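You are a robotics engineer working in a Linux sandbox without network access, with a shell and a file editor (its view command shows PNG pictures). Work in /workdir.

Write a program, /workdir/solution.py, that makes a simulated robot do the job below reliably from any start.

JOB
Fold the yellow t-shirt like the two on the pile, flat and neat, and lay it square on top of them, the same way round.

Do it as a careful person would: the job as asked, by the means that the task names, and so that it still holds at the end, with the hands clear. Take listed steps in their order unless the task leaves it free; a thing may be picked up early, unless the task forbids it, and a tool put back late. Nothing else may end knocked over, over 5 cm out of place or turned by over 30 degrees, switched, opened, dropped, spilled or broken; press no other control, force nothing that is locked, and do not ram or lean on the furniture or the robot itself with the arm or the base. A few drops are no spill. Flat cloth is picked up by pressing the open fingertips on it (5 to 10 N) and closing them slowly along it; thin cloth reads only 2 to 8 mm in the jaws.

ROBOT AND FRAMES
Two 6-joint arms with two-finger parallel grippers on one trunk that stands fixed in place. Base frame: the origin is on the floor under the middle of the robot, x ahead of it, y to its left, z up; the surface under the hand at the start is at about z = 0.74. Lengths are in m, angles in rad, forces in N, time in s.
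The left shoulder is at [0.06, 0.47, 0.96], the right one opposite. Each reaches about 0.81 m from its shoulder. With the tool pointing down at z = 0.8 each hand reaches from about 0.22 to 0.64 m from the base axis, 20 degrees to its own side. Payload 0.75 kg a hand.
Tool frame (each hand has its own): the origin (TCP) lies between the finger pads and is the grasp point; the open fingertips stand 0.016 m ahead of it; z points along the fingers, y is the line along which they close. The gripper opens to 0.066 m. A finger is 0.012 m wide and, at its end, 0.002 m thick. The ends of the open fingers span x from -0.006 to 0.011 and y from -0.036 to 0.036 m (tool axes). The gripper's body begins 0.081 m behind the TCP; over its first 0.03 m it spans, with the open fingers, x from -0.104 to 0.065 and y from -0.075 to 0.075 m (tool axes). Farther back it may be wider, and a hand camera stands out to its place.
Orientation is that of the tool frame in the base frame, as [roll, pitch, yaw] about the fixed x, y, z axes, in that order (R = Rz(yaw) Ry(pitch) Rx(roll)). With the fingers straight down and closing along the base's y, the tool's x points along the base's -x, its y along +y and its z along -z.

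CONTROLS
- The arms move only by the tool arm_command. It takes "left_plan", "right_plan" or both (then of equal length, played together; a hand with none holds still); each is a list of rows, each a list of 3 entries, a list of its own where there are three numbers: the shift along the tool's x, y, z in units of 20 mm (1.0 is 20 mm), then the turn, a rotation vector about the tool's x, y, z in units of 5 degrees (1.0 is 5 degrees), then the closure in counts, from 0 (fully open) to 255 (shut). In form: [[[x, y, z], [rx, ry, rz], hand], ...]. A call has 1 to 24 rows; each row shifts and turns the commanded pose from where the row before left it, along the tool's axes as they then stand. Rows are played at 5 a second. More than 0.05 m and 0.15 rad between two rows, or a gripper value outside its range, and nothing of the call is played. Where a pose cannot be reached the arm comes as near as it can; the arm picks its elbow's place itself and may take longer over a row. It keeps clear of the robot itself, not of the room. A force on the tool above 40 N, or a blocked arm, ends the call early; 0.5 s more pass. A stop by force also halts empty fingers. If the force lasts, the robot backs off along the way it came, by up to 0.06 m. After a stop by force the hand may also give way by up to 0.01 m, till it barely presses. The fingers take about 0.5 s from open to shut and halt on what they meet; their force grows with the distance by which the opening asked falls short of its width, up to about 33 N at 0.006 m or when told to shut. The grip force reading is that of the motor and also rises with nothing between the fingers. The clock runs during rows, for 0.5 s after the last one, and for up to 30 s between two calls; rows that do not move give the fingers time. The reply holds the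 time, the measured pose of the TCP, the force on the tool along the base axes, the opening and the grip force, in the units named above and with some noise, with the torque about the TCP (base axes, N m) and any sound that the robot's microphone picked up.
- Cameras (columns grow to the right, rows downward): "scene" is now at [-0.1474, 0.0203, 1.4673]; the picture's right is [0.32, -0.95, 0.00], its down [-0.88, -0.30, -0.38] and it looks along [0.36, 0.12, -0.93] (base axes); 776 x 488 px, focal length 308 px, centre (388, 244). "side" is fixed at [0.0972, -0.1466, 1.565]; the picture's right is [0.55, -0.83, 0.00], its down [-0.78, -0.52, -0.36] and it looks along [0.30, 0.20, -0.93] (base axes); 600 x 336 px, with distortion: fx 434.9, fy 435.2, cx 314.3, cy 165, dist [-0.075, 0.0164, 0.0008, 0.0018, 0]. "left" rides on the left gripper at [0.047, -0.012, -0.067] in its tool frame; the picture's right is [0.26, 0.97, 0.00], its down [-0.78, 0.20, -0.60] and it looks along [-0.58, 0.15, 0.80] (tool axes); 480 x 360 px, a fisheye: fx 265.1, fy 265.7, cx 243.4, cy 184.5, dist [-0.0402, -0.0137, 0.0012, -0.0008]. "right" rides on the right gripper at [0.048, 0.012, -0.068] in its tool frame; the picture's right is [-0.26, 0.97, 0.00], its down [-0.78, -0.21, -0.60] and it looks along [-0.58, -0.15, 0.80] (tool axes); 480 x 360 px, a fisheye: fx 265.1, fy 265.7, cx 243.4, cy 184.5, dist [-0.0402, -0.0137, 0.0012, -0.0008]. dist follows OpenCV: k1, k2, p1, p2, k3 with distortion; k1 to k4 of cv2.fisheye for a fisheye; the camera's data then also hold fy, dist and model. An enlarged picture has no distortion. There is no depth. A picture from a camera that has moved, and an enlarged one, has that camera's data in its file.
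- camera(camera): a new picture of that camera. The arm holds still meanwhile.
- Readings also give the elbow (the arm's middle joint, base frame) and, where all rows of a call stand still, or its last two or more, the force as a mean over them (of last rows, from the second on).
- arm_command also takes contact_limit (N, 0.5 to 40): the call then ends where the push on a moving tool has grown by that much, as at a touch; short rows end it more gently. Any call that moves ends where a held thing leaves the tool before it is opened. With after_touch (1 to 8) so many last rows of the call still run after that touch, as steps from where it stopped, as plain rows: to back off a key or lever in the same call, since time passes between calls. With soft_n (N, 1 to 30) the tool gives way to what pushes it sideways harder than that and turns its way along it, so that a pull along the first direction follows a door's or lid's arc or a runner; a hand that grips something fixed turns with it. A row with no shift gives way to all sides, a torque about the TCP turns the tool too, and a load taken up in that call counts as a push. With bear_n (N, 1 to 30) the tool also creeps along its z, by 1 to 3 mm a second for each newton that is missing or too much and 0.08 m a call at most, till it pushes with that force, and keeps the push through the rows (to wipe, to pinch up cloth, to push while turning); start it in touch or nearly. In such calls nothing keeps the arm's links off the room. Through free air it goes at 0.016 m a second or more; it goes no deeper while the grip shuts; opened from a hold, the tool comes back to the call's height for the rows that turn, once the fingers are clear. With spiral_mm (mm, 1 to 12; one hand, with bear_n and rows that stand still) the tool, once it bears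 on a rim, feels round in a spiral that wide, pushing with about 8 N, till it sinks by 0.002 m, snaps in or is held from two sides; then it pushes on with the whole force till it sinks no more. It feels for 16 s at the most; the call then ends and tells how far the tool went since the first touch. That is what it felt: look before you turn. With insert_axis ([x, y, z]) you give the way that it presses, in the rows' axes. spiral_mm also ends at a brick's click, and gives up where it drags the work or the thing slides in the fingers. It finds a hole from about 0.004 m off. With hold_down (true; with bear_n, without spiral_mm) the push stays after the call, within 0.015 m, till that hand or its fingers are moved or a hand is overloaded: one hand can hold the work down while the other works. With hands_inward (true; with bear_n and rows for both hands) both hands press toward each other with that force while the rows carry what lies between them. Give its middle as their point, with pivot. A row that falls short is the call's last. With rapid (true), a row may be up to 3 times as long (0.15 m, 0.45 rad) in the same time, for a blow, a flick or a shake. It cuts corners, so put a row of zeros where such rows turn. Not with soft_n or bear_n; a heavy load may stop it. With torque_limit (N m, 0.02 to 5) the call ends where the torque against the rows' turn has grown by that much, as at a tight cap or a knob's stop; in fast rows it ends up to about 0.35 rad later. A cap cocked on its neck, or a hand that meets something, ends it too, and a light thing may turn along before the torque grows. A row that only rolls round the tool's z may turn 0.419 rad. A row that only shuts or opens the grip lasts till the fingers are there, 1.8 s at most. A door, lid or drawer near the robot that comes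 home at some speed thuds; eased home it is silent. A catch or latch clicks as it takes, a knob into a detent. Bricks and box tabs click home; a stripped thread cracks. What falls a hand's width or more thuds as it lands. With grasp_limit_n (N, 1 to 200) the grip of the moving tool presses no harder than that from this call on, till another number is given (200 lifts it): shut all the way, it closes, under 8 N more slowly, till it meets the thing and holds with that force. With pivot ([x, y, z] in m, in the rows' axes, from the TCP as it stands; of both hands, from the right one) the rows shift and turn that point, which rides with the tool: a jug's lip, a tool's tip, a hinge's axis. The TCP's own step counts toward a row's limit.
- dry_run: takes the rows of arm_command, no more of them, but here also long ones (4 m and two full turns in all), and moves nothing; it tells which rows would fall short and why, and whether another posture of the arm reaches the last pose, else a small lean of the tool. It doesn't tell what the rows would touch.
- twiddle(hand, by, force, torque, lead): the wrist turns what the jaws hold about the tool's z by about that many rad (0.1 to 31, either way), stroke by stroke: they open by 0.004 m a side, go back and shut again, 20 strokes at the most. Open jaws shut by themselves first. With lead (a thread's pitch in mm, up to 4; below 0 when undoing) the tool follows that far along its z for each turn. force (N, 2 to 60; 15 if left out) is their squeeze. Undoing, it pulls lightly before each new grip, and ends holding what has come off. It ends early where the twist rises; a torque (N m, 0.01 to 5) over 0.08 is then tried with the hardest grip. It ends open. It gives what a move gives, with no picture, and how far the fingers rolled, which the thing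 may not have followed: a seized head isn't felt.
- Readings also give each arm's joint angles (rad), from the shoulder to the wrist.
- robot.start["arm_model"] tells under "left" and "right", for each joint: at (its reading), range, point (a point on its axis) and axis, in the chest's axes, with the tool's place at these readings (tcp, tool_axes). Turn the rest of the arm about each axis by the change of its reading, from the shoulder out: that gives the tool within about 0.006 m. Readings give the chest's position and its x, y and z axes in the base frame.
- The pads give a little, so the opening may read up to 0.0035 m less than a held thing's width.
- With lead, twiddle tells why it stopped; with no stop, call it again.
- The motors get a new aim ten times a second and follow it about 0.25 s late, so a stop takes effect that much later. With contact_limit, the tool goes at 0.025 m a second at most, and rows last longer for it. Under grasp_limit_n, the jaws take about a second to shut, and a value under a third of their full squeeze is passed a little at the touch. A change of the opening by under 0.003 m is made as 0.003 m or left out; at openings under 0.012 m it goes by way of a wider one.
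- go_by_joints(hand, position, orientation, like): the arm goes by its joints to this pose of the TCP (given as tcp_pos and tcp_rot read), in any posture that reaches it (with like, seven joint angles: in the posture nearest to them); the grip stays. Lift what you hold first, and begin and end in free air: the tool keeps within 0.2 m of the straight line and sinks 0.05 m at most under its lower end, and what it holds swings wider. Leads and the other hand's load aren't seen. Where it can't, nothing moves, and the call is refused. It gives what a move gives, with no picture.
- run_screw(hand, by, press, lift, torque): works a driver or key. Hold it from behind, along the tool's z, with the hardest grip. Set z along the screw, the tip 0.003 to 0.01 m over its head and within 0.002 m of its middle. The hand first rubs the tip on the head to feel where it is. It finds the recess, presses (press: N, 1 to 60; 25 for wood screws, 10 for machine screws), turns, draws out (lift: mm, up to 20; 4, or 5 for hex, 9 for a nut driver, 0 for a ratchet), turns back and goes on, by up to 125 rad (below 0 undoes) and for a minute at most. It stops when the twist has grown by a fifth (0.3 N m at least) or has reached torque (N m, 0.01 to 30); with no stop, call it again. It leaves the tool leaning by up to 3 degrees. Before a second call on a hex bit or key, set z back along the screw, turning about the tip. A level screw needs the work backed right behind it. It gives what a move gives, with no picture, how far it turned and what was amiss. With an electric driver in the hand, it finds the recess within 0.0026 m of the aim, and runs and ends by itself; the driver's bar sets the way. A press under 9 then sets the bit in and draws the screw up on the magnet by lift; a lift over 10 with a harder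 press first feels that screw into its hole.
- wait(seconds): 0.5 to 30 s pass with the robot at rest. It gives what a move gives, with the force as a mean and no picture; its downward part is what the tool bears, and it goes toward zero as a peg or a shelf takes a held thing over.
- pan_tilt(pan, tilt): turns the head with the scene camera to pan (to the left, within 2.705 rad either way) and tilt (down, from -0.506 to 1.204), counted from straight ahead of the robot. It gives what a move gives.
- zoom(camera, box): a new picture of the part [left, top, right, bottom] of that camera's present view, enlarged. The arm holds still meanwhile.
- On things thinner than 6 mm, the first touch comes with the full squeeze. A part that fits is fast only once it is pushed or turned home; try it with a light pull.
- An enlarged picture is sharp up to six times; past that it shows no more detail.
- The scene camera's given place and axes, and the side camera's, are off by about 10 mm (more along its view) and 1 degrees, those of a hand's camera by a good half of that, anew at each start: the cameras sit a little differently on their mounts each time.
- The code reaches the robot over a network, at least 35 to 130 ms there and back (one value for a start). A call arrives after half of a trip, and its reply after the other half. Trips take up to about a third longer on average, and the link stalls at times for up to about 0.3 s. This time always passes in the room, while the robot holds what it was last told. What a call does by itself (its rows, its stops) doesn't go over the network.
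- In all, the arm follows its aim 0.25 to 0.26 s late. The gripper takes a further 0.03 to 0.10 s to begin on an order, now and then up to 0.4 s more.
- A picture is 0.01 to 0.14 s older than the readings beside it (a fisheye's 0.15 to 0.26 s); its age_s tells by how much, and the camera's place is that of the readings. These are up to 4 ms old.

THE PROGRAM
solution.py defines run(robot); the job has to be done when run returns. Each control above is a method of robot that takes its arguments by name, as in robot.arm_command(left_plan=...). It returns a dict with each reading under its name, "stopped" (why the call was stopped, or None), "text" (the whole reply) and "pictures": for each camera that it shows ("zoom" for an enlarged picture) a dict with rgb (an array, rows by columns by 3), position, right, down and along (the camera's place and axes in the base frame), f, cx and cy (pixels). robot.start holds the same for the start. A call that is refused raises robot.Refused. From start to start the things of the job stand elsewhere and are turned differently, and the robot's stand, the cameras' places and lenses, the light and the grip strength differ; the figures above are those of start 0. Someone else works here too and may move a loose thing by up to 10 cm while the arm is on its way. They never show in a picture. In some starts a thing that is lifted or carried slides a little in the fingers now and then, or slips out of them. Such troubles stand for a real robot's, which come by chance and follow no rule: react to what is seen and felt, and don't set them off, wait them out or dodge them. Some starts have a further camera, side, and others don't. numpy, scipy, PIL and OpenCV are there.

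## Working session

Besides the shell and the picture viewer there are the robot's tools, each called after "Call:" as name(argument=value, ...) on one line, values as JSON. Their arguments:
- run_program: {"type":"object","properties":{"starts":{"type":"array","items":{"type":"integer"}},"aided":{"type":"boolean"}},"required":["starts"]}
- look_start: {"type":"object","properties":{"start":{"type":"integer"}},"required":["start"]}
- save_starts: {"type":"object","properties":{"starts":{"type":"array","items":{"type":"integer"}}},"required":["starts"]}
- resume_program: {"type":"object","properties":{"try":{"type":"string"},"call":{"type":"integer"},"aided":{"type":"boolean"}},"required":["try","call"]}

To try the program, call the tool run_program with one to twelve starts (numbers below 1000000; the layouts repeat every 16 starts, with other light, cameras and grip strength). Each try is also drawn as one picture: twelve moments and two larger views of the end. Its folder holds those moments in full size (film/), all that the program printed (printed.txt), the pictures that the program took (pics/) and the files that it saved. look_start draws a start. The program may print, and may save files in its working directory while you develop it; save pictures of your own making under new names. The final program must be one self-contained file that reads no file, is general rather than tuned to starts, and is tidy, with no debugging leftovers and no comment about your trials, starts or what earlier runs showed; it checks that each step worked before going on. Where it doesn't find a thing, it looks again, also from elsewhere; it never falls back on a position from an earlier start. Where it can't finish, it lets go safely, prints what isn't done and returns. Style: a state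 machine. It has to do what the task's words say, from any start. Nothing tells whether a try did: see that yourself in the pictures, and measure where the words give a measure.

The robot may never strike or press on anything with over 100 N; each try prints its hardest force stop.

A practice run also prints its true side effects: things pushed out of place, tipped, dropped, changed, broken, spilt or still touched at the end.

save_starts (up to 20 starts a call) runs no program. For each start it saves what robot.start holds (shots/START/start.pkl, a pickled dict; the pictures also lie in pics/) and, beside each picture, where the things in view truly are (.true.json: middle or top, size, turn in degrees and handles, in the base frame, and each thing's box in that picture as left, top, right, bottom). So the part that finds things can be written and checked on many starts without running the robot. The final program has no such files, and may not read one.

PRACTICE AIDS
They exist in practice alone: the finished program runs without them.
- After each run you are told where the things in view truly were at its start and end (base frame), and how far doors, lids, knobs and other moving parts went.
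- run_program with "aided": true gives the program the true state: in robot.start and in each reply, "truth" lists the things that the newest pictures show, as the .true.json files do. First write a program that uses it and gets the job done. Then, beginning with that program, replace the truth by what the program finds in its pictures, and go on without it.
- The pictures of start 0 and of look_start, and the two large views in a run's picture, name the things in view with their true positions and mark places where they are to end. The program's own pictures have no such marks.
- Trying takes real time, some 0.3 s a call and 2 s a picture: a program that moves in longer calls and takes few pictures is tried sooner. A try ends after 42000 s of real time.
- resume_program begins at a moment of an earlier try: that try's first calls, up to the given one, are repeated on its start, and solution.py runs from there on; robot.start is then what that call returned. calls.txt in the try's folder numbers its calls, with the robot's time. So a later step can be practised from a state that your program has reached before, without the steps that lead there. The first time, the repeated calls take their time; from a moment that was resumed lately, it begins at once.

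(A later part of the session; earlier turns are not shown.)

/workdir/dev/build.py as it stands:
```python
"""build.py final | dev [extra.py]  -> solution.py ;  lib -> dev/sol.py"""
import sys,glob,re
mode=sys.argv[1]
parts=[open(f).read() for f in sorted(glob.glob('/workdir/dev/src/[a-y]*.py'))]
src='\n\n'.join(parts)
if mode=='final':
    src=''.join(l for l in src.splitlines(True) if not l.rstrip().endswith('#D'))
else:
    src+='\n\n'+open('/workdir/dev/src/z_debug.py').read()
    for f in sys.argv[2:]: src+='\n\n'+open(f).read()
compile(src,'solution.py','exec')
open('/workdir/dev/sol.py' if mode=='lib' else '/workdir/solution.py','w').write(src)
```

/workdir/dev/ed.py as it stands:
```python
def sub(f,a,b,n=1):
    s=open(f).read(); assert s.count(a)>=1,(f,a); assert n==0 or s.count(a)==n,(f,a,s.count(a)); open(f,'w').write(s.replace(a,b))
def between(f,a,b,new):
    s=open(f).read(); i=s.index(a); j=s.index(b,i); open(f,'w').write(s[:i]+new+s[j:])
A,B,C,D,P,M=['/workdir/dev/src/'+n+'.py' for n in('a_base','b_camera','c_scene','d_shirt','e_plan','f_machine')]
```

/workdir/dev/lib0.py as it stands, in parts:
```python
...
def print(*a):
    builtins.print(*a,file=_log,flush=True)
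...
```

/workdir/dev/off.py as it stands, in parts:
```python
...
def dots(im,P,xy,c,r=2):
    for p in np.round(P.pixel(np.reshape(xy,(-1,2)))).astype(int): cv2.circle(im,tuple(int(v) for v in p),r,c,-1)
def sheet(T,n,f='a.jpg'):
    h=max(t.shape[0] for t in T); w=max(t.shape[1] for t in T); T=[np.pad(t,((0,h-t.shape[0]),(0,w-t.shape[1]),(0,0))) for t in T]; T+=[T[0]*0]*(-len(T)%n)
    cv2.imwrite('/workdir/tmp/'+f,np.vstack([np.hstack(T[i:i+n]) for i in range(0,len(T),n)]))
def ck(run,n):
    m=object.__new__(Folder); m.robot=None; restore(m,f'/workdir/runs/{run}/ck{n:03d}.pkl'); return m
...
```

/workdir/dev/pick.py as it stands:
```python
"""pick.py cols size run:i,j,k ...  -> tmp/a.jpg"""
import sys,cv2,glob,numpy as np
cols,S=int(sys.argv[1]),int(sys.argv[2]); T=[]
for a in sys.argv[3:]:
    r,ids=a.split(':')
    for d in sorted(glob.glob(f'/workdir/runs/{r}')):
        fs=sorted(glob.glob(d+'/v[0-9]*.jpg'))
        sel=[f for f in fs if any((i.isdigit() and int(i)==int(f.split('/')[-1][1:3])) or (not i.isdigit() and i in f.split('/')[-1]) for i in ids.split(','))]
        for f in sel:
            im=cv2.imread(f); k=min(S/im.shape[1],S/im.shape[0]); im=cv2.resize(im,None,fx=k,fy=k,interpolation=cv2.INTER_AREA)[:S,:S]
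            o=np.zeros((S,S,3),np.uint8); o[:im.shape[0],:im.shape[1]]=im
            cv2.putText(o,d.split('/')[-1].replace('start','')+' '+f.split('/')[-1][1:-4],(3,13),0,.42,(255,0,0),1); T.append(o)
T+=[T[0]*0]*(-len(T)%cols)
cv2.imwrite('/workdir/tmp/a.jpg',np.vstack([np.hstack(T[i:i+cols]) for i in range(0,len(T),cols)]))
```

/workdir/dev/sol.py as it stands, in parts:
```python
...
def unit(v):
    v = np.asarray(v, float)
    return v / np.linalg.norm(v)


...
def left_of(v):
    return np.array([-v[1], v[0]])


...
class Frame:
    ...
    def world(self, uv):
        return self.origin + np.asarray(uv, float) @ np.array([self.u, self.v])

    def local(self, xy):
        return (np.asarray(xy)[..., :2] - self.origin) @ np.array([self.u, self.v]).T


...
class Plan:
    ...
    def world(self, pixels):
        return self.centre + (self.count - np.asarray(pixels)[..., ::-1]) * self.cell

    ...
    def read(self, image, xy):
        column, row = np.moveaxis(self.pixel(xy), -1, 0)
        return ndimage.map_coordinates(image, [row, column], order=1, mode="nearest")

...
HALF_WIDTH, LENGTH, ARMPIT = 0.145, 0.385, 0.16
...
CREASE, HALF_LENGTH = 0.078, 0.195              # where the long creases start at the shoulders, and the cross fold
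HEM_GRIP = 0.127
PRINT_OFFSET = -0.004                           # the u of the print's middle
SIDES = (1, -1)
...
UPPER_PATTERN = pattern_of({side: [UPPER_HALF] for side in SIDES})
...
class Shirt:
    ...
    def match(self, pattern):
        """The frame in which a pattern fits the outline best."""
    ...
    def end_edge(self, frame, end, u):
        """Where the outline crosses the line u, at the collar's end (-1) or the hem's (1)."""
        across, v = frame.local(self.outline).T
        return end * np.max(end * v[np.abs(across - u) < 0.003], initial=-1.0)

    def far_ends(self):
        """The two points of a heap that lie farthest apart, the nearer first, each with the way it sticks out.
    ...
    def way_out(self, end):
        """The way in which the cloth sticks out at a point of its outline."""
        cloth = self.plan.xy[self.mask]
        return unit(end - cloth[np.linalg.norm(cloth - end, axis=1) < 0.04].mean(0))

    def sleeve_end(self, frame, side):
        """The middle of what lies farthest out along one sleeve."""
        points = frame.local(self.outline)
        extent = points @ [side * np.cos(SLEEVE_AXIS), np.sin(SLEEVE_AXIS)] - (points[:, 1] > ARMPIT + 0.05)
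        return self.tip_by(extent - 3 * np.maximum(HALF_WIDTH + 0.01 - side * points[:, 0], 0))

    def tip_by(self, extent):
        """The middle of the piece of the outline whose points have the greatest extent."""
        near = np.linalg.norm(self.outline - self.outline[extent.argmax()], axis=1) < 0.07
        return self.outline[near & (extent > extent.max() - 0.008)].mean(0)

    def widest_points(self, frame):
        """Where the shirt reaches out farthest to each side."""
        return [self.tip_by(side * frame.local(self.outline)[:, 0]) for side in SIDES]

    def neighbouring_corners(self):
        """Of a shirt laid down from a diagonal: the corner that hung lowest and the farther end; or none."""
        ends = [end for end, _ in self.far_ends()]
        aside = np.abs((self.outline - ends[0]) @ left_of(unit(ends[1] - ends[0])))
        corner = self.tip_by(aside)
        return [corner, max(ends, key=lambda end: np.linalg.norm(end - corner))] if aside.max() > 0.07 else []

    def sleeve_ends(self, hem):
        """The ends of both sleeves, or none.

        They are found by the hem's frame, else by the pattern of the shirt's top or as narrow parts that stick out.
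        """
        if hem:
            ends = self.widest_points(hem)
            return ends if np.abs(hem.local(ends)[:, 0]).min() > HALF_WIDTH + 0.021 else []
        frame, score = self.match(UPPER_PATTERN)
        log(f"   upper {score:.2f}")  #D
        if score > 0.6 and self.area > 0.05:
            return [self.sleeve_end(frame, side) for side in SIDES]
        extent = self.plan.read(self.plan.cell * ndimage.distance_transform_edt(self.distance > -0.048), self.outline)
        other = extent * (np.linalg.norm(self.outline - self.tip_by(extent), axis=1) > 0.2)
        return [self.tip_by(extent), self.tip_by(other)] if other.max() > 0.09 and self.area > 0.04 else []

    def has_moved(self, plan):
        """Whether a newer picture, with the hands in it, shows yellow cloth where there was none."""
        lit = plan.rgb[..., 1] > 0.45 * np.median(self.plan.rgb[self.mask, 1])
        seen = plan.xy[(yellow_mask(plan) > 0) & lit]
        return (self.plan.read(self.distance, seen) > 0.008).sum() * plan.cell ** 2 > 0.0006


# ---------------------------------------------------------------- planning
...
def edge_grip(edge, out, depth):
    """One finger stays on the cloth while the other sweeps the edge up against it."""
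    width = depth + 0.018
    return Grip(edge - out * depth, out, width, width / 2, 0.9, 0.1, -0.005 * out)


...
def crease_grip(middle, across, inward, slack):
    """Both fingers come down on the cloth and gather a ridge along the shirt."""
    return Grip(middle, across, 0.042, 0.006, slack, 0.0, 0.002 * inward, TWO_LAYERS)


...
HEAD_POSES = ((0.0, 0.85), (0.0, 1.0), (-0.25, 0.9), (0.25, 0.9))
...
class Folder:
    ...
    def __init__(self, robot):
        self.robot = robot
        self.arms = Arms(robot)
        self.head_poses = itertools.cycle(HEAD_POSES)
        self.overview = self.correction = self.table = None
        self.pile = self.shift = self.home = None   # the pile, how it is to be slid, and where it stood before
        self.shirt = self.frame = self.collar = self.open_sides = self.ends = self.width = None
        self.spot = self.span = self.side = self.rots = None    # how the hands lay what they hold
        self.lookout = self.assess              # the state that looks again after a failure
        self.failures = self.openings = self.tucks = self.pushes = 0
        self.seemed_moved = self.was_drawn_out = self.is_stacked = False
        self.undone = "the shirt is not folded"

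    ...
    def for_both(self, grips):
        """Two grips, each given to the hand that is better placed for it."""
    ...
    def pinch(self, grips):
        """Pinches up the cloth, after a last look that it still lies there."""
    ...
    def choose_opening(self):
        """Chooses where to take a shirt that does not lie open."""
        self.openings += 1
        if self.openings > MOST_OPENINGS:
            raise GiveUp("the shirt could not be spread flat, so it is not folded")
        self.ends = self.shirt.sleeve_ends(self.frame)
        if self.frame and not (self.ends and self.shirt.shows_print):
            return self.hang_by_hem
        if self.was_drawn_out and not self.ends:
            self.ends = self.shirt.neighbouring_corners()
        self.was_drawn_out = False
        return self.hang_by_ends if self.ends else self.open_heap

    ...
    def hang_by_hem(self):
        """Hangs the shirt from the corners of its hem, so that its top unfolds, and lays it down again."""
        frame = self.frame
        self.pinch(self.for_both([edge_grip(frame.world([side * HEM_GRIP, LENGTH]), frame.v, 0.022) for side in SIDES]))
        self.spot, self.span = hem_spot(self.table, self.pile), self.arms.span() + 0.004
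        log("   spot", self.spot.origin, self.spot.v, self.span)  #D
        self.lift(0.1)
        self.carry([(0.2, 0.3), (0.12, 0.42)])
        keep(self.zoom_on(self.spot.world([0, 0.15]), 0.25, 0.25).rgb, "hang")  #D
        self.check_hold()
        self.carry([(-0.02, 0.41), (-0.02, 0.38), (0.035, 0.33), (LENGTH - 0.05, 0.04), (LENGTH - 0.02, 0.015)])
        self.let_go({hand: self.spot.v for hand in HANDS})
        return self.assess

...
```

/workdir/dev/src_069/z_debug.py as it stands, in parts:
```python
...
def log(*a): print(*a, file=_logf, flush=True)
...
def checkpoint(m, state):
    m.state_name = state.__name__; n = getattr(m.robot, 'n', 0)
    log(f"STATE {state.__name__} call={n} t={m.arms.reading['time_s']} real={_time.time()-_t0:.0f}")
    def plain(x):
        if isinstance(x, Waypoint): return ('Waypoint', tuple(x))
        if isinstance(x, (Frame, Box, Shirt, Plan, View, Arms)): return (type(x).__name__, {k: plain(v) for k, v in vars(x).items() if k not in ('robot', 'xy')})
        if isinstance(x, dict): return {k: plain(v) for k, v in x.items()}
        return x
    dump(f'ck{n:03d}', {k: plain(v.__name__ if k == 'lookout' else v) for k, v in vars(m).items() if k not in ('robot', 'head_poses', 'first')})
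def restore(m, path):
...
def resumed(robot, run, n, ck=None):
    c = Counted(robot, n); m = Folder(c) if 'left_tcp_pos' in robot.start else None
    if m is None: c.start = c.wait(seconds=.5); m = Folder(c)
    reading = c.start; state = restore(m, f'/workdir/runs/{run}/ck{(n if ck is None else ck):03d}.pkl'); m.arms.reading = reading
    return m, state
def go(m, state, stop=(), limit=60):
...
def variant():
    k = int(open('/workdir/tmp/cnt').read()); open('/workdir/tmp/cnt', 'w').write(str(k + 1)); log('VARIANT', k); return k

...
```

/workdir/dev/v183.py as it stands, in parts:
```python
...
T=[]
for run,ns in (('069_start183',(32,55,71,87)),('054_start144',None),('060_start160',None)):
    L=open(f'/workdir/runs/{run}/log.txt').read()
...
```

View /workdir/tmp/a.jpg

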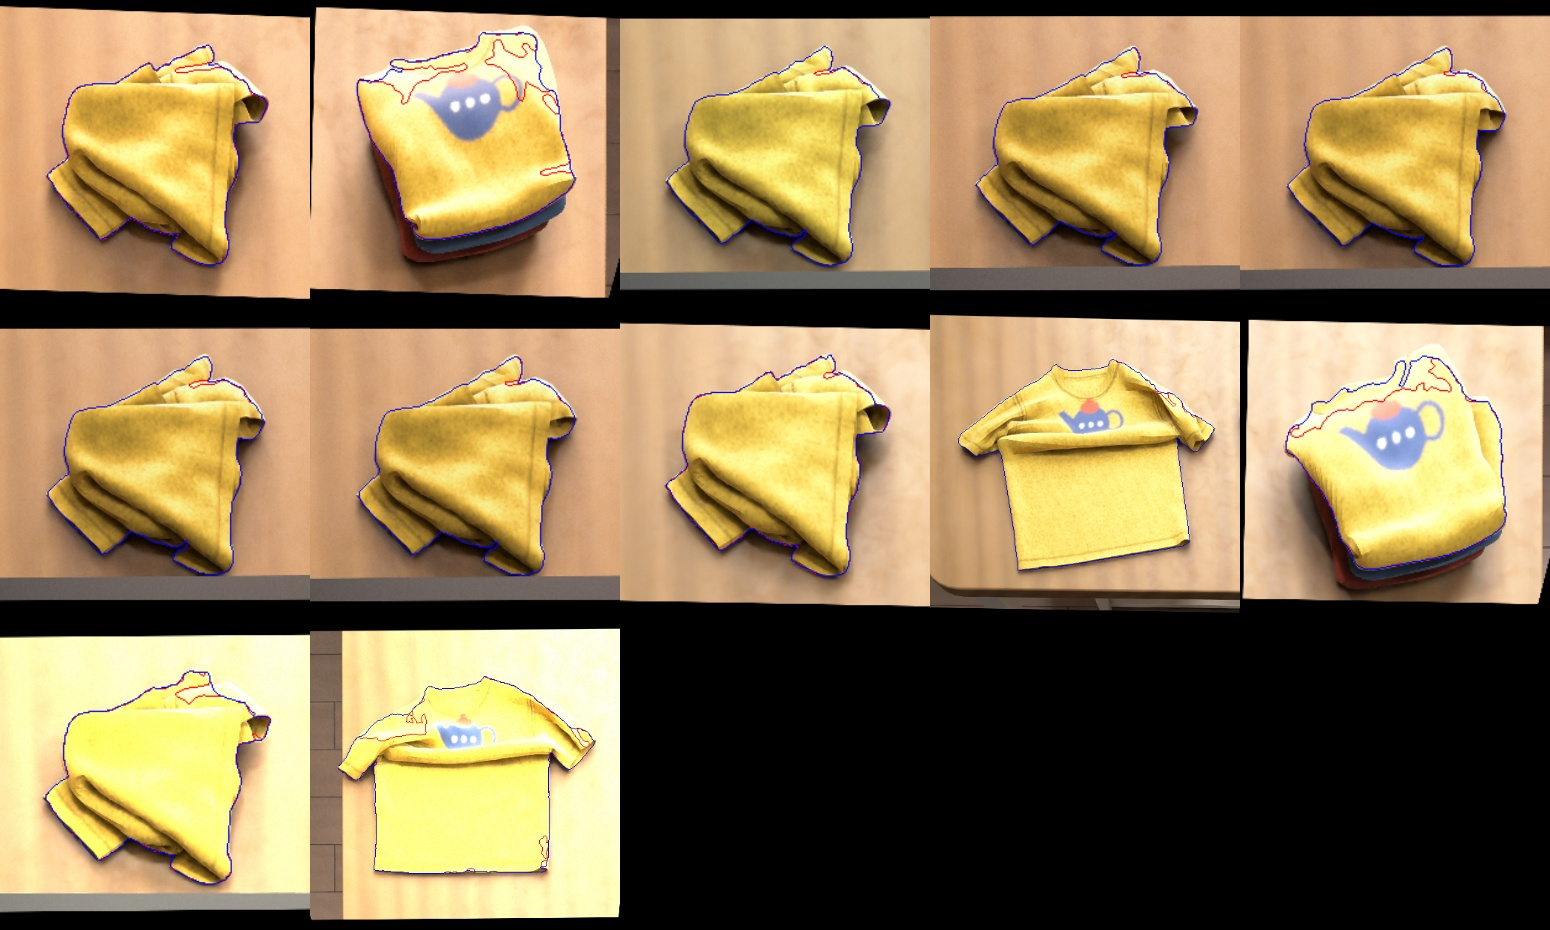

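```bash
cd /workdir/dev; cat > e4.py <<'E'
from ed import *
between(D,'    def neighbouring_corners(self):','    def has_moved(','''    def sleeve_ends(self, hem):
        """The ends of both sleeves, found by the hem's frame or else by the pattern of the shirt's top; or none."""
        if hem:
            ends = self.widest_points(hem)
            return ends if np.abs(hem.local(ends)[:, 0]).min() > HALF_WIDTH + 0.021 else []
        frame, score = self.match(UPPER_PATTERN)
        log(f"   upper {score:.2f}")  #D
        return [self.sleeve_end(frame, side) for side in SIDES] if score > 0.6 and self.area > 0.05 else []

    def limb_ends(self):
        """The ends of two narrow parts that stick far out of a heap; or none."""
        extent = self.plan.read(self.plan.cell * ndimage.distance_transform_edt(self.distance > -0.048), self.outline)
        other = extent * (np.linalg.norm(self.outline - self.tip_by(extent), axis=1) > 0.2)
        return [self.tip_by(extent), self.tip_by(other)] if other.max() > 0.09 and self.area > 0.04 else []

    def neighbouring_corners(self, choose):
        """Of a shirt laid down from a diagonal: the corner that hung lowest, and one end chosen by its distance."""
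        ends = [end for end, _ in self.far_ends()]
        aside = np.abs((self.outline - ends[0]) @ left_of(unit(ends[1] - ends[0])))
        corner = self.tip_by(aside)
        return [corner, choose(ends, key=lambda end: np.linalg.norm(end - corner))] if aside.max() > 0.07 else []

''')
sub(M,'''        if self.was_drawn_out and not self.ends:
            self.ends = self.shirt.neighbouring_corners()
''','''        if not self.ends:
            self.ends = self.shirt.neighbouring_corners(next(self.choices)) if self.was_drawn_out else self.shirt.limb_ends()
''')
sub(M,'''        self.head_poses = itertools.cycle(HEAD_POSES)
''','''        self.head_poses, self.choices = itertools.cycle(HEAD_POSES), itertools.cycle((max, min))
''')
sub('/workdir/dev/src/z_debug.py',"'head_poses', ","'head_poses', 'choices', ")
E
python3 e4.py; python3 build.py lib x_par.py; cat > nb.py <<'E'
from off import *
T=[]
for run,n in (('069_start183',71),('069_start183',87),('069_start183',111),('054_start144',68),('054_start144',85),('054_start144',99),('060_start160',75),('060_start160',99)):
    m=ck(run,n); P=m.shirt.plan; im=P.rgb[:,:,::-1].copy(); e=m.shirt.neighbouring_corners(max)
    if e:
        dots(im,P,e,(0,0,255),4); m.robot=None
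        try: g=m.for_both([edge_grip(x,m.shirt.way_out(x),.022) for x in e]); print(run,n,{h:x.meet for h,x in g.items()})
        except Exception as x: print(run,n,x)
    T.append(cv2.resize(im,(380,380)))
sheet(T,4)
E
python3 nb.py
cat > x_e.py <<'E'
def run(robot):
    k=variant(); G=globals()
    try:
        m,s=resumed(robot,'069_start183',[49,67][k%2])
        if k==1: m.was_drawn_out=True
        go(m,s,('stretch_crease',) if k==0 else ('hang_by_crease',),60)
    except Exception:
        import traceback; log(traceback.format_exc())
E
echo 0 > ../tmp/cnt; python3 build.py dev x_par.py x_e.py
```

```text
069_start183 71 {'left': array([0.346, 0.09 ]), 'right': array([ 0.506, -0.192])}
069_start183 87 {'left': array([0.375, 0.095]), 'right': array([ 0.512, -0.194])}
069_start183 111 {'left': array([0.372, 0.084]), 'right': array([ 0.506, -0.194])}
054_start144 68 {'left': array([0.342, 0.257]), 'right': array([0.461, 0.054])}
054_start144 85 {'left': array([0.564, 0.189]), 'right': array([ 0.496, -0.032])}
054_start144 99 {'left': array([0.405, 0.24 ]), 'right': array([ 0.511, -0.029])}
060_start160 75 {'left': array([0.53 , 0.298]), 'right': array([0.456, 0.118])}
060_start160 99 the shirt lies out of reach
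```

View /workdir/tmp/a.jpg

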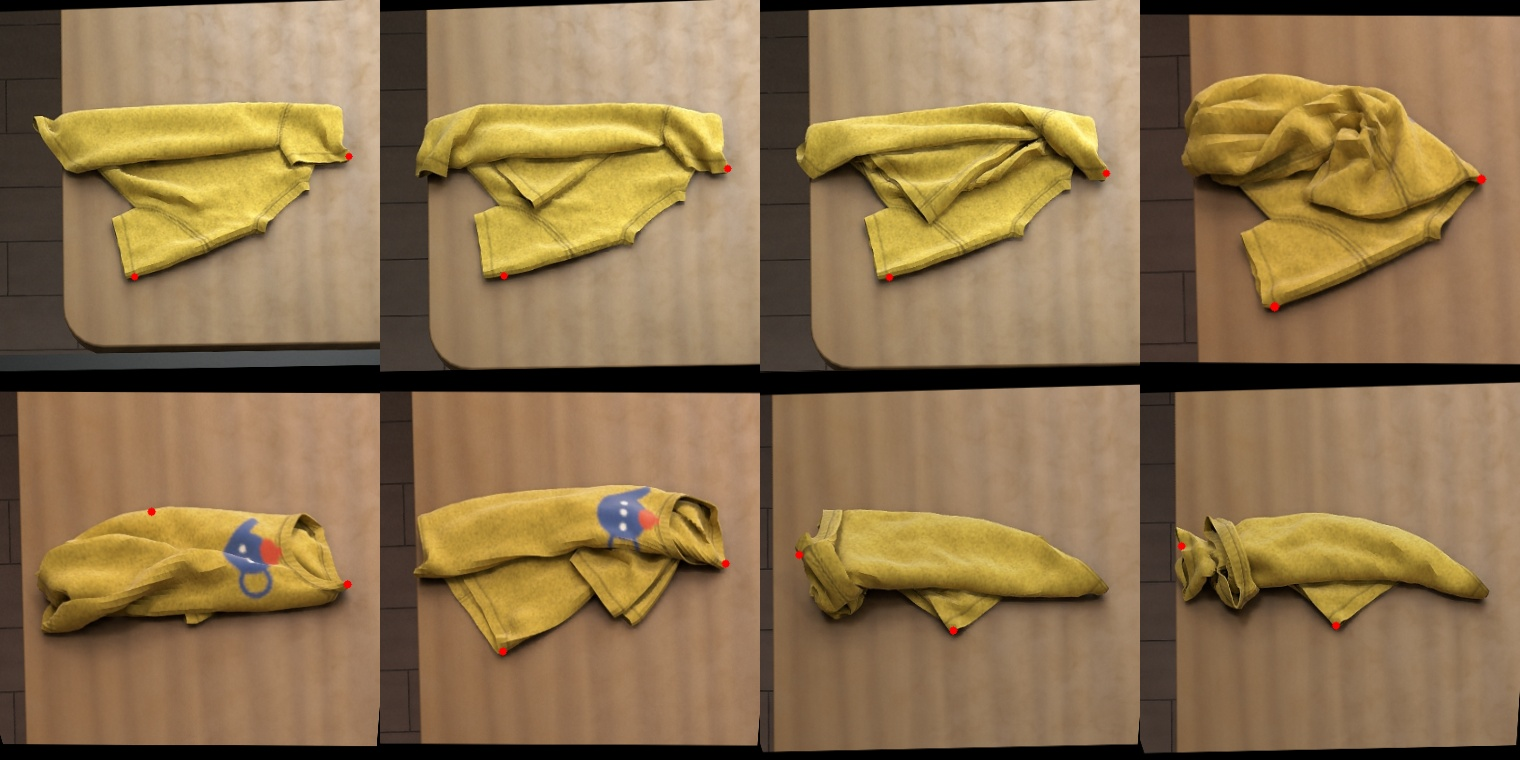

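```bash
cd /workdir/dev; cat > e5.py <<'E'
from ed import *
sub(D,'''        aside = np.abs((self.outline - ends[0]) @ left_of(unit(ends[1] - ends[0])))
''','''        right, left = sorted(ends, key=lambda end: end[1])
        aside = (self.outline - right) @ left_of(unit(left - right))
''')
E
python3 e5.py; echo 0 > ../tmp/cnt; python3 build.py dev x_par.py x_e.py
```

```text
(no output)
```

Call:
resume_program(try="069_start183", call=49)

```text
start 183: the program ran to its end; ended at 108 s after 36 calls; force stops 0; side effects: child tee is still touched; picture: runs/071_start183/film.png
truly, at the start (base frame, m): yellow t-shirt middle [0.396, -0.179, 0.763], its own corners (two of the hem, then the upper outer ends) [[0.31, -0.211, 0.742], [0.388, -0.259, 0.755], [0.463, -0.259, 0.752], [0.348, -0.083, 0.741]], the middle of its top edge [0.507, -0.198, 0.755], 24% lying open; folded blue t-shirt middle [0.415, -0.45, 0.77], turned -96.0 degrees; folded red t-shirt middle [0.42, -0.445, 0.75], turned -99.0 degrees
truly, at the end (base frame, m): yellow t-shirt middle [0.492, 0.017, 0.748], its own corners (two of the hem, then the upper outer ends) [[0.341, 0.146, 0.742], [0.33, -0.102, 0.747], [0.541, -0.2, 0.756], [0.543, 0.192, 0.745]], the middle of its top edge [0.616, 0.016, 0.742], 66% lying open
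```

Call:
resume_program(try="069_start183", call=67)

```text
start 183: the program ran to its end; ended at 151 s after 51 calls; force stops 1, the hardest at 54 N; side effects: child tee is still touched; picture: runs/072_start183/film.png
truly, at the start (base frame, m): yellow t-shirt middle [0.396, -0.179, 0.763], its own corners (two of the hem, then the upper outer ends) [[0.31, -0.211, 0.742], [0.388, -0.259, 0.755], [0.463, -0.259, 0.752], [0.348, -0.083, 0.741]], the middle of its top edge [0.507, -0.198, 0.755], 24% lying open; folded blue t-shirt middle [0.415, -0.45, 0.77], turned -96.0 degrees; folded red t-shirt middle [0.42, -0.445, 0.75], turned -99.0 degrees
truly, at the end (base frame, m): yellow t-shirt middle [0.672, 0.054, 0.931], its own corners (two of the hem, then the upper outer ends) [[0.622, 0.064, 1.132], [0.616, 0.1, 0.924], [0.71, 0.032, 0.741], [0.748, 0.09, 0.895]], the middle of its top edge [0.675, 0.141, 0.79], 16% lying open
hang_by_hem failed: stopped in row 4 (right hand): the held thing left the tool; the commanded pose is now the measured one
```

```bash
cd /workdir; for r in 071 072; do echo == $r; grep -v "pile ends" runs/${r}_start183/log.txt | cut -c1-210; done; cd dev; python3 pick.py 5 310 '07[12]_start183:0,1,2,3,4,5,6,7,8'
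```

```text
== 071
VARIANT 0
STATE drop_crease call=49 t=59.1 real=495
  . t=60.3 real=519 n=3 l:[0.602 0.057 0.76 ] lag[-5 -3  0] F[-17  15   3] o=4.4 r:[0.319 0.058 0.75 ] lag[  2  -2 -10] F[ 4 16 -3] o=3.6
  . t=62.0 real=549 n=6 l:[0.615 0.081 0.821] lag[ -6   0 -19] F[ 1 -1 -6] o=22.4 r:[0.305 0.074 0.818] lag[  2  -6 -22] F[-1 -1 -6] o=21.7
  . t=66.2 real=562 n=18 l:[0.238 0.501 1.005] lag[-2  1 -5] F[ 0  0 -5] o=32.5 r:[ 0.238 -0.495  1.005] lag[-2  5 -5] F[-3  2 -7] o=31.7
STATE hang_by_ends call=54 t=66.2 real=565
   pinch left meet [0.528 0.168] place [0.534 0.188] cost 0.14 fingers [ 0.251 -0.183 -0.951] y [ 0.324  0.941 -0.095] right meet [ 0.563 -0.115] place [ 0.569 -0.134] cost 0.15 fingers [ 0.249  0.186 -0.951] y
  . t=69.7 real=573 n=13 l:[0.529 0.185 0.788] lag[-5 -2  3] F[-10   6   3] o=40.5 r:[ 0.568 -0.136  0.783] lag[-1 -2 -2] F[-11  -7   3] o=39.7
  . t=70.9 real=587 n=3 l:[0.534 0.186 0.754] lag[-3 -3  5] F[-5  2  4] o=40.5 r:[ 0.569 -0.136  0.748] lag[-1 -3 -1] F[-11  -7   4] o=39.7
  . t=71.6 real=600 n=1 l:[0.533 0.187 0.747] lag[-4 -2  3] F[-8  4  4] o=40.5 r:[ 0.569 -0.135  0.744] lag[-1 -2  0] F[-10  -7   5] o=39.7
  . t=72.4 real=613 n=1 l:[0.534 0.186 0.744] lag[-3 -3  4] F[-5  3  4] o=40.5 r:[ 0.571 -0.134  0.744] lag[ 0 -2  4] F[-14  -8   8] o=39.7
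   roll left -6.2 T[0.22, 0.19, -0.1] right -5.2 T[-0.1, 0.26, 0.03]
   depth left 0.0110 0.0110
   depth right 0.0110 0.0110
  . t=74.7 real=655 n=9 l:[0.526 0.171 0.755] lag[ -6   1 -15] F[ 2  0 -6] o=2.5 r:[ 0.561 -0.12   0.748] lag[ -3  -7 -22] F[ 3  2 -6] o=2.5
STATE spread call=60 t=74.7 real=655
   spot [0.53 0.  ] [1. 0.]
  . t=76.1 real=679 n=3 l:[0.525 0.17  0.855] lag[ -6   0 -15] F[ 1  0 -6] o=2.5 r:[ 0.563 -0.118  0.846] lag[ -2  -4 -24] F[ 0  0 -6] o=2.5
  . t=78.5 real=715 n=9 l:[0.28  0.147 1.071] lag[ 0  0 -9] F[ 1 -1 -6] o=2.5 r:[ 0.28  -0.146  1.068] lag[  0   1 -12] F[ 0  0 -6] o=2.5
  . t=79.2 real=727 n=1 l:[0.282 0.16  1.079] lag[ 2 -2 -1] F[ 6 -7  2] o=2.5 r:[ 0.282 -0.157  1.075] lag[ 2  5 -5] F[7 9 4] o=2.5
  . t=80.0 real=737 n=1 l:[0.281 0.175 1.079] lag[ 1 -2 -1] F[ 8 -8  3] o=2.5 r:[ 0.282 -0.172  1.077] lag[ 2  5 -3] F[7 8 3] o=2.5
  . t=80.8 real=747 n=1 l:[0.28  0.191 1.08 ] lag[ 0 -1  0] F[ 6 -6  3] o=2.5 r:[ 0.282 -0.188  1.078] lag[ 2  4 -2] F[6 7 4] o=2.5
  . t=81.5 real=757 n=1 l:[0.28  0.194 1.08 ] lag[ 0 -1  0] F[ 6 -7  3] o=2.5 r:[ 0.281 -0.192  1.077] lag[ 1  3 -3] F[7 8 3] o=2.5
   span 0.3856312170763817 0.39
STATE lay_open call=67 t=81.5 real=758
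  . t=85.1 real=838 n=15 l:[0.489 0.193 0.755] lag[-6 -2 -5] F[13 -6 -8] o=2.5 r:[ 0.495 -0.2    0.749] lag[  0  -5 -11] F[13  5 -4] o=2.5
  . t=86.9 real=873 n=6 l:[0.489 0.219 0.828] lag[ -6  -1 -12] F[ 0 -1 -6] o=22.4 r:[ 0.489 -0.223  0.826] lag[ -6  -3 -14] F[-1  0 -5] o=22.4
STATE assess call=69 t=86.9 real=873
  . t=89.5 real=882 n=10 l:[0.238 0.498 1.003] lag[-2 -2 -7] F[ 1  0 -5] o=32.5 r:[ 0.236 -0.5    1.008] lag[-4  0 -2] F[ 1  0 -6] o=32.5
   hem 0.92 area 0.082 print True frame [ 0.725 -0.003] [-1.     0.025]
   collar 0.0090 at [0.011 0.11 ] [-1.     0.025]
STATE hang_by_crease call=73 t=89.5 real=886
   option 1 right 0.82 0.33 [0.64 0.01] [-0.966  0.259]
   option -1 left 1.12 0.00 [0.67 0.08] [-1.  0.]
   pinch left meet [0.57  0.068] place [0.569 0.062] cost 0.30 fingers [ 0.474 -0.071 -0.878] y [0.149 0.989 0.   ] right meet [0.366 0.084] place [0.367 0.078] cost 0.82 fingers [ 0.628  0.144 -0.765] y [-0.22
  . t=94.3 real=898 n=16 l:[0.567 0.064 0.788] lag[-3  1  3] F[-12  11   3] o=42.4 r:[0.37  0.072 0.782] lag[ 3 -6 -3] F[ -5 -15   4] o=42.4
  . t=95.5 real=911 n=3 l:[0.57  0.062 0.749] lag[-1  0  2] F[-10  10   5] o=42.4 r:[0.367 0.076 0.745] lag[ 2 -7 -2] F[ -5 -14   7] o=42.4
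  . t=96.3 real=924 n=1 l:[0.57  0.061 0.745] lag[-1  0  3] F[-11  11   5] o=42.4 r:[0.368 0.078 0.745] lag[ 3 -5  3] F[ -5 -14   9] o=42.2
  . t=97.0 real=939 n=1 l:[0.571 0.06  0.744] lag[ 0 -1  6] F[-3  4  6] o=42.4 r:[0.369 0.081 0.745] lag[ 4 -2  7] F[ -4 -12  11] o=42.0
   roll left 0.5 T[0.14, 0.2, 0.12] right 0.2 T[-0.05, 0.04, -0.18]
   depth left 0.0110 0.0110
   depth right 0.0110 0.0110
  . t=99.9 real=995 n=9 l:[0.566 0.067 0.755] lag[ -6   0 -15] F[ 14 -14  -8] o=3.0 r:[0.364 0.082 0.752] lag[  1  -7 -18] F[ 7 17 -8] o=0.9
   RETRY ['right']
  . t=102.2 real=1028 n=9 r:[0.368 0.082 0.745] lag[  3  -1 -11] F[ 6 16  0] o=42.4
  . t=103.0 real=1039 n=1 r:[0.367 0.079 0.745] lag[  2  -4 -11] F[ 6 17  0] o=42.4
  . t=104.2 real=1056 n=3 r:[0.368 0.08  0.745] lag[ 1 -2 -2] F[-2 -2  4] o=42.4
  . t=104.9 real=1066 n=1 r:[0.369 0.081 0.744] lag[ 1 -2  2] F[ -5 -11   9] o=42.4
  . t=105.7 real=1078 n=1 r:[0.369 0.082 0.744] lag[ 2 -1  6] F[-3 -5 10] o=42.4
   roll right -2.8 T[-0.17, -0.02, -0.19]
   depth right 0.0110 0.0110
  . t=108.0 real=1137 n=9 r:[0.369 0.081 0.75 ] lag[  3  -8 -20] F[ 5 12 -8] o=4.2
STATE stretch_crease call=85 t=108.0 real=1137
== 072
VARIANT 1
STATE assess call=67 t=85.2 real=329
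  . t=87.8 real=333 n=10 l:[0.238 0.503 1.002] lag[-2  3 -8] F[ 0  0 -6] o=31.9 r:[ 0.236 -0.499  1.007] lag[-4  1 -3] F[ 0  1 -5] o=31.9
   hem 0.68 area 0.068 print False frame [ 0.187 -0.06 ] [1.    0.009]
STATE choose_opening call=71 t=87.8 real=337
   upper 0.57
STATE hang_by_ends call=71 t=87.8 real=338
   pinch left meet [0.345 0.09 ] place [0.325 0.092] cost 0.28 fingers [ 0.073 -0.302 -0.951] y [ 0.994 -0.06   0.095] right meet [ 0.505 -0.192] place [ 0.5   -0.212] cost 0.30 fingers [ 0.309  0.027 -0.951] y
  . t=91.4 real=343 n=11 l:[0.322 0.092 0.792] lag[-3  0  7] F[-4  5  3] o=39.9 r:[ 0.499 -0.215  0.784] lag[-2 -3 -1] F[-10  -7   3] o=39.9
  . t=92.7 real=352 n=3 l:[0.325 0.091 0.755] lag[-3  0  6] F[-4  4  4] o=39.9 r:[ 0.5   -0.213  0.748] lag[-1 -4 -1] F[-7 -6  3] o=39.9
  . t=93.4 real=359 n=1 l:[0.325 0.092 0.749] lag[-3  1  5] F[-5  6  5] o=39.9 r:[ 0.502 -0.212  0.746] lag[ 1 -3  2] F[-2 -1  4] o=39.9
  . t=94.1 real=366 n=1 l:[0.325 0.092 0.745] lag[-3  0  5] F[-4  4  5] o=39.9 r:[ 0.502 -0.213  0.743] lag[ 1 -3  3] F[-10  -7   9] o=40.1
   roll left -5.2 T[0.21, 0.2, -0.11] right -4.9 T[-0.13, 0.26, -0.13]
   depth left 0.0110 0.0110
   depth right 0.0071 0.0071
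  . t=96.5 real=398 n=9 l:[0.341 0.093 0.763] lag[-7  4 -7] F[ 0  0 -7] o=0.0 r:[ 0.501 -0.197  0.756] lag[ -5  -7 -14] F[ 0  0 -6] o=2.1
   RETRY ['left']
  . t=98.9 real=434 n=9 l:[0.326 0.09  0.752] lag[-2 -1 -4] F[ 6 -7 -8] o=40.1
  . t=99.6 real=448 n=1 l:[0.324 0.091 0.752] lag[-3  0 -4] F[ 7 -7 -6] o=40.1
  . t=100.8 real=470 n=3 l:[0.33  0.091 0.753] lag[-3  1  4] F[-3  6  4] o=40.1
  . t=101.5 real=486 n=1 l:[0.33  0.091 0.749] lag[-3  1  5] F[-4  5  4] o=40.1
  . t=102.3 real=504 n=1 l:[0.33  0.091 0.745] lag[-3  1  5] F[-4  6  4] o=40.1
   roll left -8.5 T[0.23, 0.18, -0.13]
   depth left 0.0110 0.0110
  . t=104.6 real=551 n=9 l:[0.348 0.091 0.76 ] lag[ -5   3 -10] F[-1  0 -7] o=2.1
STATE spread call=83 t=104.6 real=551
   spot [0.53 0.  ] [1. 0.]
  . t=106.1 real=575 n=3 l:[0.348 0.09  0.859] lag[ -5   2 -11] F[ 1 -1 -7] o=2.1 r:[ 0.503 -0.195  0.854] lag[ -3  -5 -16] F[ 0  0 -6] o=2.1
  . t=109.1 real=614 n=12 l:[0.281 0.163 1.074] lag[ 1  1 -6] F[ 0 -1 -5] o=2.1 r:[ 0.28  -0.163  1.067] lag[  0   0 -13] F[ 0  0 -6] o=2.1
  . t=109.8 real=624 n=1 l:[0.281 0.176 1.079] lag[ 1 -2 -1] F[ 6 -8  2] o=2.1 r:[ 0.282 -0.174  1.075] lag[ 2  4 -5] F[7 8 3] o=2.1
  . t=110.6 real=635 n=1 l:[0.281 0.191 1.081] lag[ 1 -1  1] F[ 6 -7  2] o=2.1 r:[ 0.282 -0.189  1.076] lag[ 2  3 -4] F[7 9 3] o=2.1
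  . t=111.3 real=647 n=1 l:[0.281 0.194 1.081] lag[ 1 -1  1] F[ 6 -8  3] o=2.1 r:[ 0.282 -0.192  1.075] lag[ 2  3 -5] F[7 8 3] o=2.1
   span 0.3863090632822099 0.39
STATE lay_open call=89 t=111.3 real=649
  . t=115.0 real=711 n=15 l:[0.49  0.197 0.753] lag[-5  2 -7] F[11 -5 -7] o=2.1 r:[ 0.496 -0.199  0.75 ] lag[  1  -4 -10] F[13  6 -5] o=2.1
  . t=116.7 real=741 n=6 l:[0.49  0.219 0.829] lag[ -5  -1 -11] F[-1 -1 -6] o=22.0 r:[ 0.492 -0.223  0.826] lag[ -3  -3 -14] F[-1  0 -7] o=22.0
STATE assess call=91 t=116.7 real=741
  . t=119.3 real=747 n=10 l:[0.24  0.499 1.009] lag[ 0 -1 -1] F[ 1  0 -5] o=32.1 r:[ 0.239 -0.502  1.009] lag[-1 -2 -1] F[ 2  0 -3] o=32.1
   hem 0.94 area 0.073 print False frame [0.72  0.026] [-0.99  -0.143]
   collar 0.0011 at [0.015 0.151] [-0.99  -0.143]
STATE choose_opening call=95 t=119.3 real=750
STATE hang_by_hem call=95 t=119.3 real=750
   pinch left meet [0.342 0.1  ] place [0.324 0.093] cost 0.15 fingers [ 0.199 -0.238 -0.951] y [0.917 0.386 0.095] right meet [ 0.379 -0.152] place [ 0.359 -0.15 ] cost 0.27 fingers [ 0.123  0.285 -0.951] y [-
  . t=122.6 real=755 n=11 l:[0.321 0.096 0.791] lag[-3  3  6] F[-3  6  4] o=40.1 r:[ 0.359 -0.155  0.789] lag[ 0 -5  4] F[-2 -3  3] o=40.1
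  . t=123.8 real=761 n=3 l:[0.324 0.093 0.755] lag[-2  2  6] F[-4  7  4] o=40.1 r:[ 0.36  -0.153  0.75 ] lag[ 1 -6  1] F[-4 -3  5] o=40.1
  . t=124.6 real=767 n=1 l:[0.324 0.092 0.75 ] lag[-2  2  6] F[-4  7  4] o=40.1 r:[ 0.36  -0.153  0.746] lag[ 1 -6  2] F[-5 -6  9] o=40.3
  . t=125.3 real=774 n=1 l:[0.324 0.092 0.746] lag[-1  2  6] F[-4  6  4] o=40.1 r:[ 0.36  -0.152  0.746] lag[ 1 -6  6] F[ -9 -10  20] o=40.9
   roll left -5.3 T[0.22, 0.18, 0.09] right -5.3 T[-0.46, 0.65, 0.25]
   depth left 0.0110 0.0115
   depth right 0.0060 0.0060
  . t=127.0 real=795 n=9 l:[0.328 0.091 0.74 ] lag[-17  -6 -30] F[ 4 -3 -1] o=16.0 r:[ 0.352 -0.151  0.745] lag[-27  -3 -25] F[3 2 2] o=23.2
   TEXT ['time_s: 127.0', 'stops so far: 1, the hardest at 54 N', 'stopped in row 6 (right hand): the force on the tool passed its limit at 54 N (the readings are from after the stop); the commanded pose is now
  . t=128.6 real=813 n=5 l:[0.338 0.101 0.762] lag[-7  4 -8] F[-1  1 -7] o=0.0 r:[ 0.373 -0.15   0.76 ] lag[ -6  -2 -10] F[ 0  1 -7] o=1.7
   RETRY ['left']
  . t=130.9 real=834 n=9 l:[0.325 0.092 0.75 ] lag[-1  2 -6] F[ 5 -8 -8] o=40.3
  . t=131.7 real=842 n=1 l:[0.324 0.094 0.75 ] lag[-1  3 -6] F[ 5 -8 -6] o=40.3
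  . t=132.8 real=856 n=3 l:[0.328 0.092 0.753] lag[-2  1  4] F[-3  4  5] o=40.3
  . t=133.6 real=864 n=1 l:[0.329 0.093 0.747] lag[-2  1  3] F[-3  5  5] o=40.3
  . t=134.3 real=872 n=1 l:[0.328 0.093 0.742] lag[-2  2  2] F[-4  6  5] o=40.3
   roll left -8.8 T[0.27, 0.14, 0.11]
   depth left 0.0110 0.0110
  . t=136.7 real=898 n=9 l:[0.346 0.102 0.76 ] lag[ -4   3 -10] F[-1  1 -7] o=0.0
   RETRY ['left']
  . t=139.0 real=922 n=9 l:[0.328 0.091 0.752] lag[-2  0 -4] F[ 4 -9 -8] o=39.9
  . t=139.8 real=931 n=1 l:[0.327 0.095 0.754] lag[-4  3 -2] F[-3  4 -3] o=39.9
  . t=140.9 real=951 n=3 l:[0.332 0.093 0.75 ] lag[-4  1  1] F[-5  6  4] o=39.9
  . t=141.7 real=970 n=1 l:[0.332 0.092 0.747] lag[-4  0  3] F[-4  5  5] o=39.9
  . t=142.4 real=987 n=1 l:[0.332 0.092 0.742] lag[-4  1  2] F[-4  4  5] o=39.9
   roll left -2.3 T[0.3, 0.13, -0.06]
   depth left 0.0110 0.0110
  . t=144.8 real=1034 n=9 l:[0.35  0.101 0.761] lag[-4  2 -9] F[ 2 -3 -7] o=4.0
   spot [ 0.66 -0.09] [-1.  0.] 0.2560321997526219
  . t=146.0 real=1055 n=2 l:[0.349 0.102 0.831] lag[-5  3 -9] F[ 0  0 -7] o=4.0 r:[ 0.372 -0.152  0.829] lag[ -7  -4 -11] F[-1 -1 -6] o=1.7
  . t=149.4 real=1112 n=14 l:[0.539 0.036 1.144] lag[ -1  -2 -16] F[ 9 -8  3] o=4.0 r:[ 0.539 -0.218  1.144] lag[ -1   0 -16] F[-1  0 -5] o=1.7
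  . t=150.9 real=1136 n=24 l:[0.633 0.04  1.141] lag[274   2 329] F[ 22 -15   6] o=4.0 r:[ 0.631 -0.221  1.141] lag[273  -3 328] F[23  7  9] o=0.0
   TEXT ['time_s: 150.9', 'stops so far: 1, the hardest at 54 N', 'stopped in row 4 (right hand): the held thing left the tool; the commanded pose is now the measured one']
   FAILED stopped in row 4 (right hand): the held thing left the tool; the commanded pose is now the measured one
STATE recover call=118 t=150.9 real=1136
```

View /workdir/tmp/a.jpg

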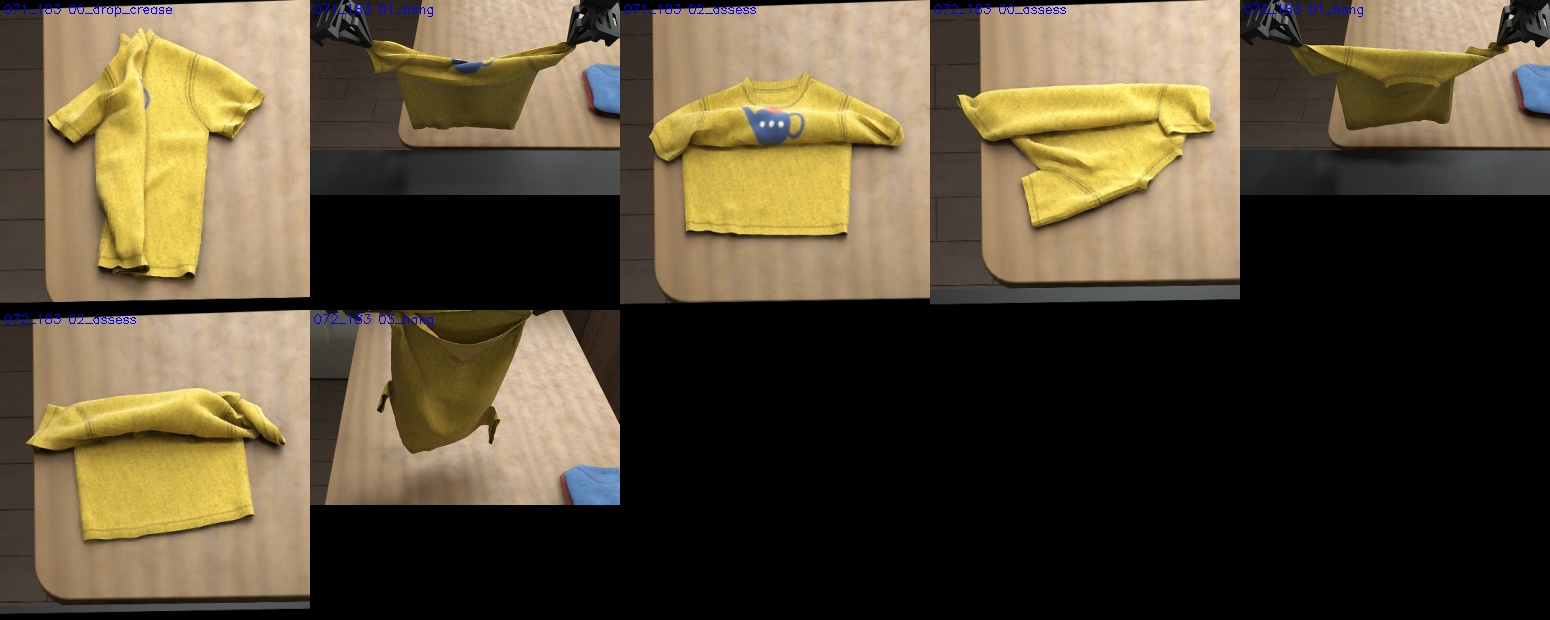

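```bash
cd /workdir/dev; python3 - <<'E'
import re,glob
for f in sorted(glob.glob('/workdir/runs/0[2-7]*_start*/log.txt')):
    L=open(f).read()
    for g in re.finditer(r'STATE hang_by_hem.*?\n(.*?)STATE (\w+)(.*?)(?:\nSTATE (\w+)|\Z)',L,re.S):
        o=re.findall(r'l:.*?o=([\d.]+) r:.*?o=([\d.]+)',g.group(1)); sp=re.search(r'spot.*',g.group(1))
        after=g.group(1)[sp.end():] if sp else ''
        o=re.findall(r'l:.*?o=([\d.]+) r:.*?o=([\d.]+)',after)
        print(f.split('/')[3],o[:1],g.group(1).count('RETRY'),g.group(2),re.findall(r'hem [\d.]+ area [\d.]+ print \w+|collar [\d.]+',g.group(3)),g.group(4))
E
```

```text
020_start55 [] 0 recover [] assess
020_start55 [] 0 recover [] assess
054_start145 [] 3 recover [] release
054_start148 [] 0 recover [] release
054_start148 [] 0 draw_in [] recover
054_start151 [] 0 draw_in [] recover
072_start183 [('4.0', '1.7')] 2 recover [] None
```

```bash
cd /workdir/dev; cat > e6.py <<'E'
from ed import *
sub(M,'''        self.pinch(self.for_both([edge_grip(frame.world([side * HEM_GRIP, LENGTH]), frame.v, 0.022) for side in SIDES]))
''','''        places = [frame.world([side * HEM_GRIP, self.shirt.end_edge(frame, 1, side * HEM_GRIP) - 0.03]) for side in SIDES]
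        self.pinch(self.for_both([crease_grip(place, frame.v, -side * frame.u, 0.9) for place, side in zip(places, SIDES)]))
''')
sub(D,'HEM_GRIP = 0.127','HEM_GRIP = 0.12')
sub(P,'"""Both fingers come down on the cloth and gather a ridge along the shirt."""','"""Both fingers come down on the cloth and gather a ridge of its front and back."""')
E
python3 e6.py; cat > x_e.py <<'E'
def run(robot):
    k=variant(); G=globals()
    try:
        m,s=resumed(robot,'072_start183',95)
        go(m,s,('stretch_crease',),45)
    except Exception:
        import traceback; log(traceback.format_exc())
E
echo 0 > ../tmp/cnt; python3 build.py dev x_par.py x_e.py
```

```text
(no output)
```

Call:
resume_program(try="072_start183", call=95)

```text
start 183: the program ran to its end; ended at 172 s after 34 calls; force stops 0; side effects: child tee is still touched; picture: runs/073_start183/film.png
truly, at the start (base frame, m): yellow t-shirt middle [0.396, -0.179, 0.763], its own corners (two of the hem, then the upper outer ends) [[0.31, -0.211, 0.742], [0.388, -0.259, 0.755], [0.463, -0.259, 0.752], [0.348, -0.083, 0.741]], the middle of its top edge [0.507, -0.198, 0.755], 24% lying open; folded blue t-shirt middle [0.415, -0.45, 0.77], turned -96.0 degrees; folded red t-shirt middle [0.42, -0.445, 0.75], turned -99.0 degrees
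truly, at the end (base frame, m): yellow t-shirt middle [0.46, -0.06, 0.748], its own corners (two of the hem, then the upper outer ends) [[0.265, 0.056, 0.742], [0.27, -0.178, 0.742], [0.524, -0.219, 0.741], [0.539, 0.095, 0.741]], the middle of its top edge [0.624, -0.049, 0.742], 81% lying open
```

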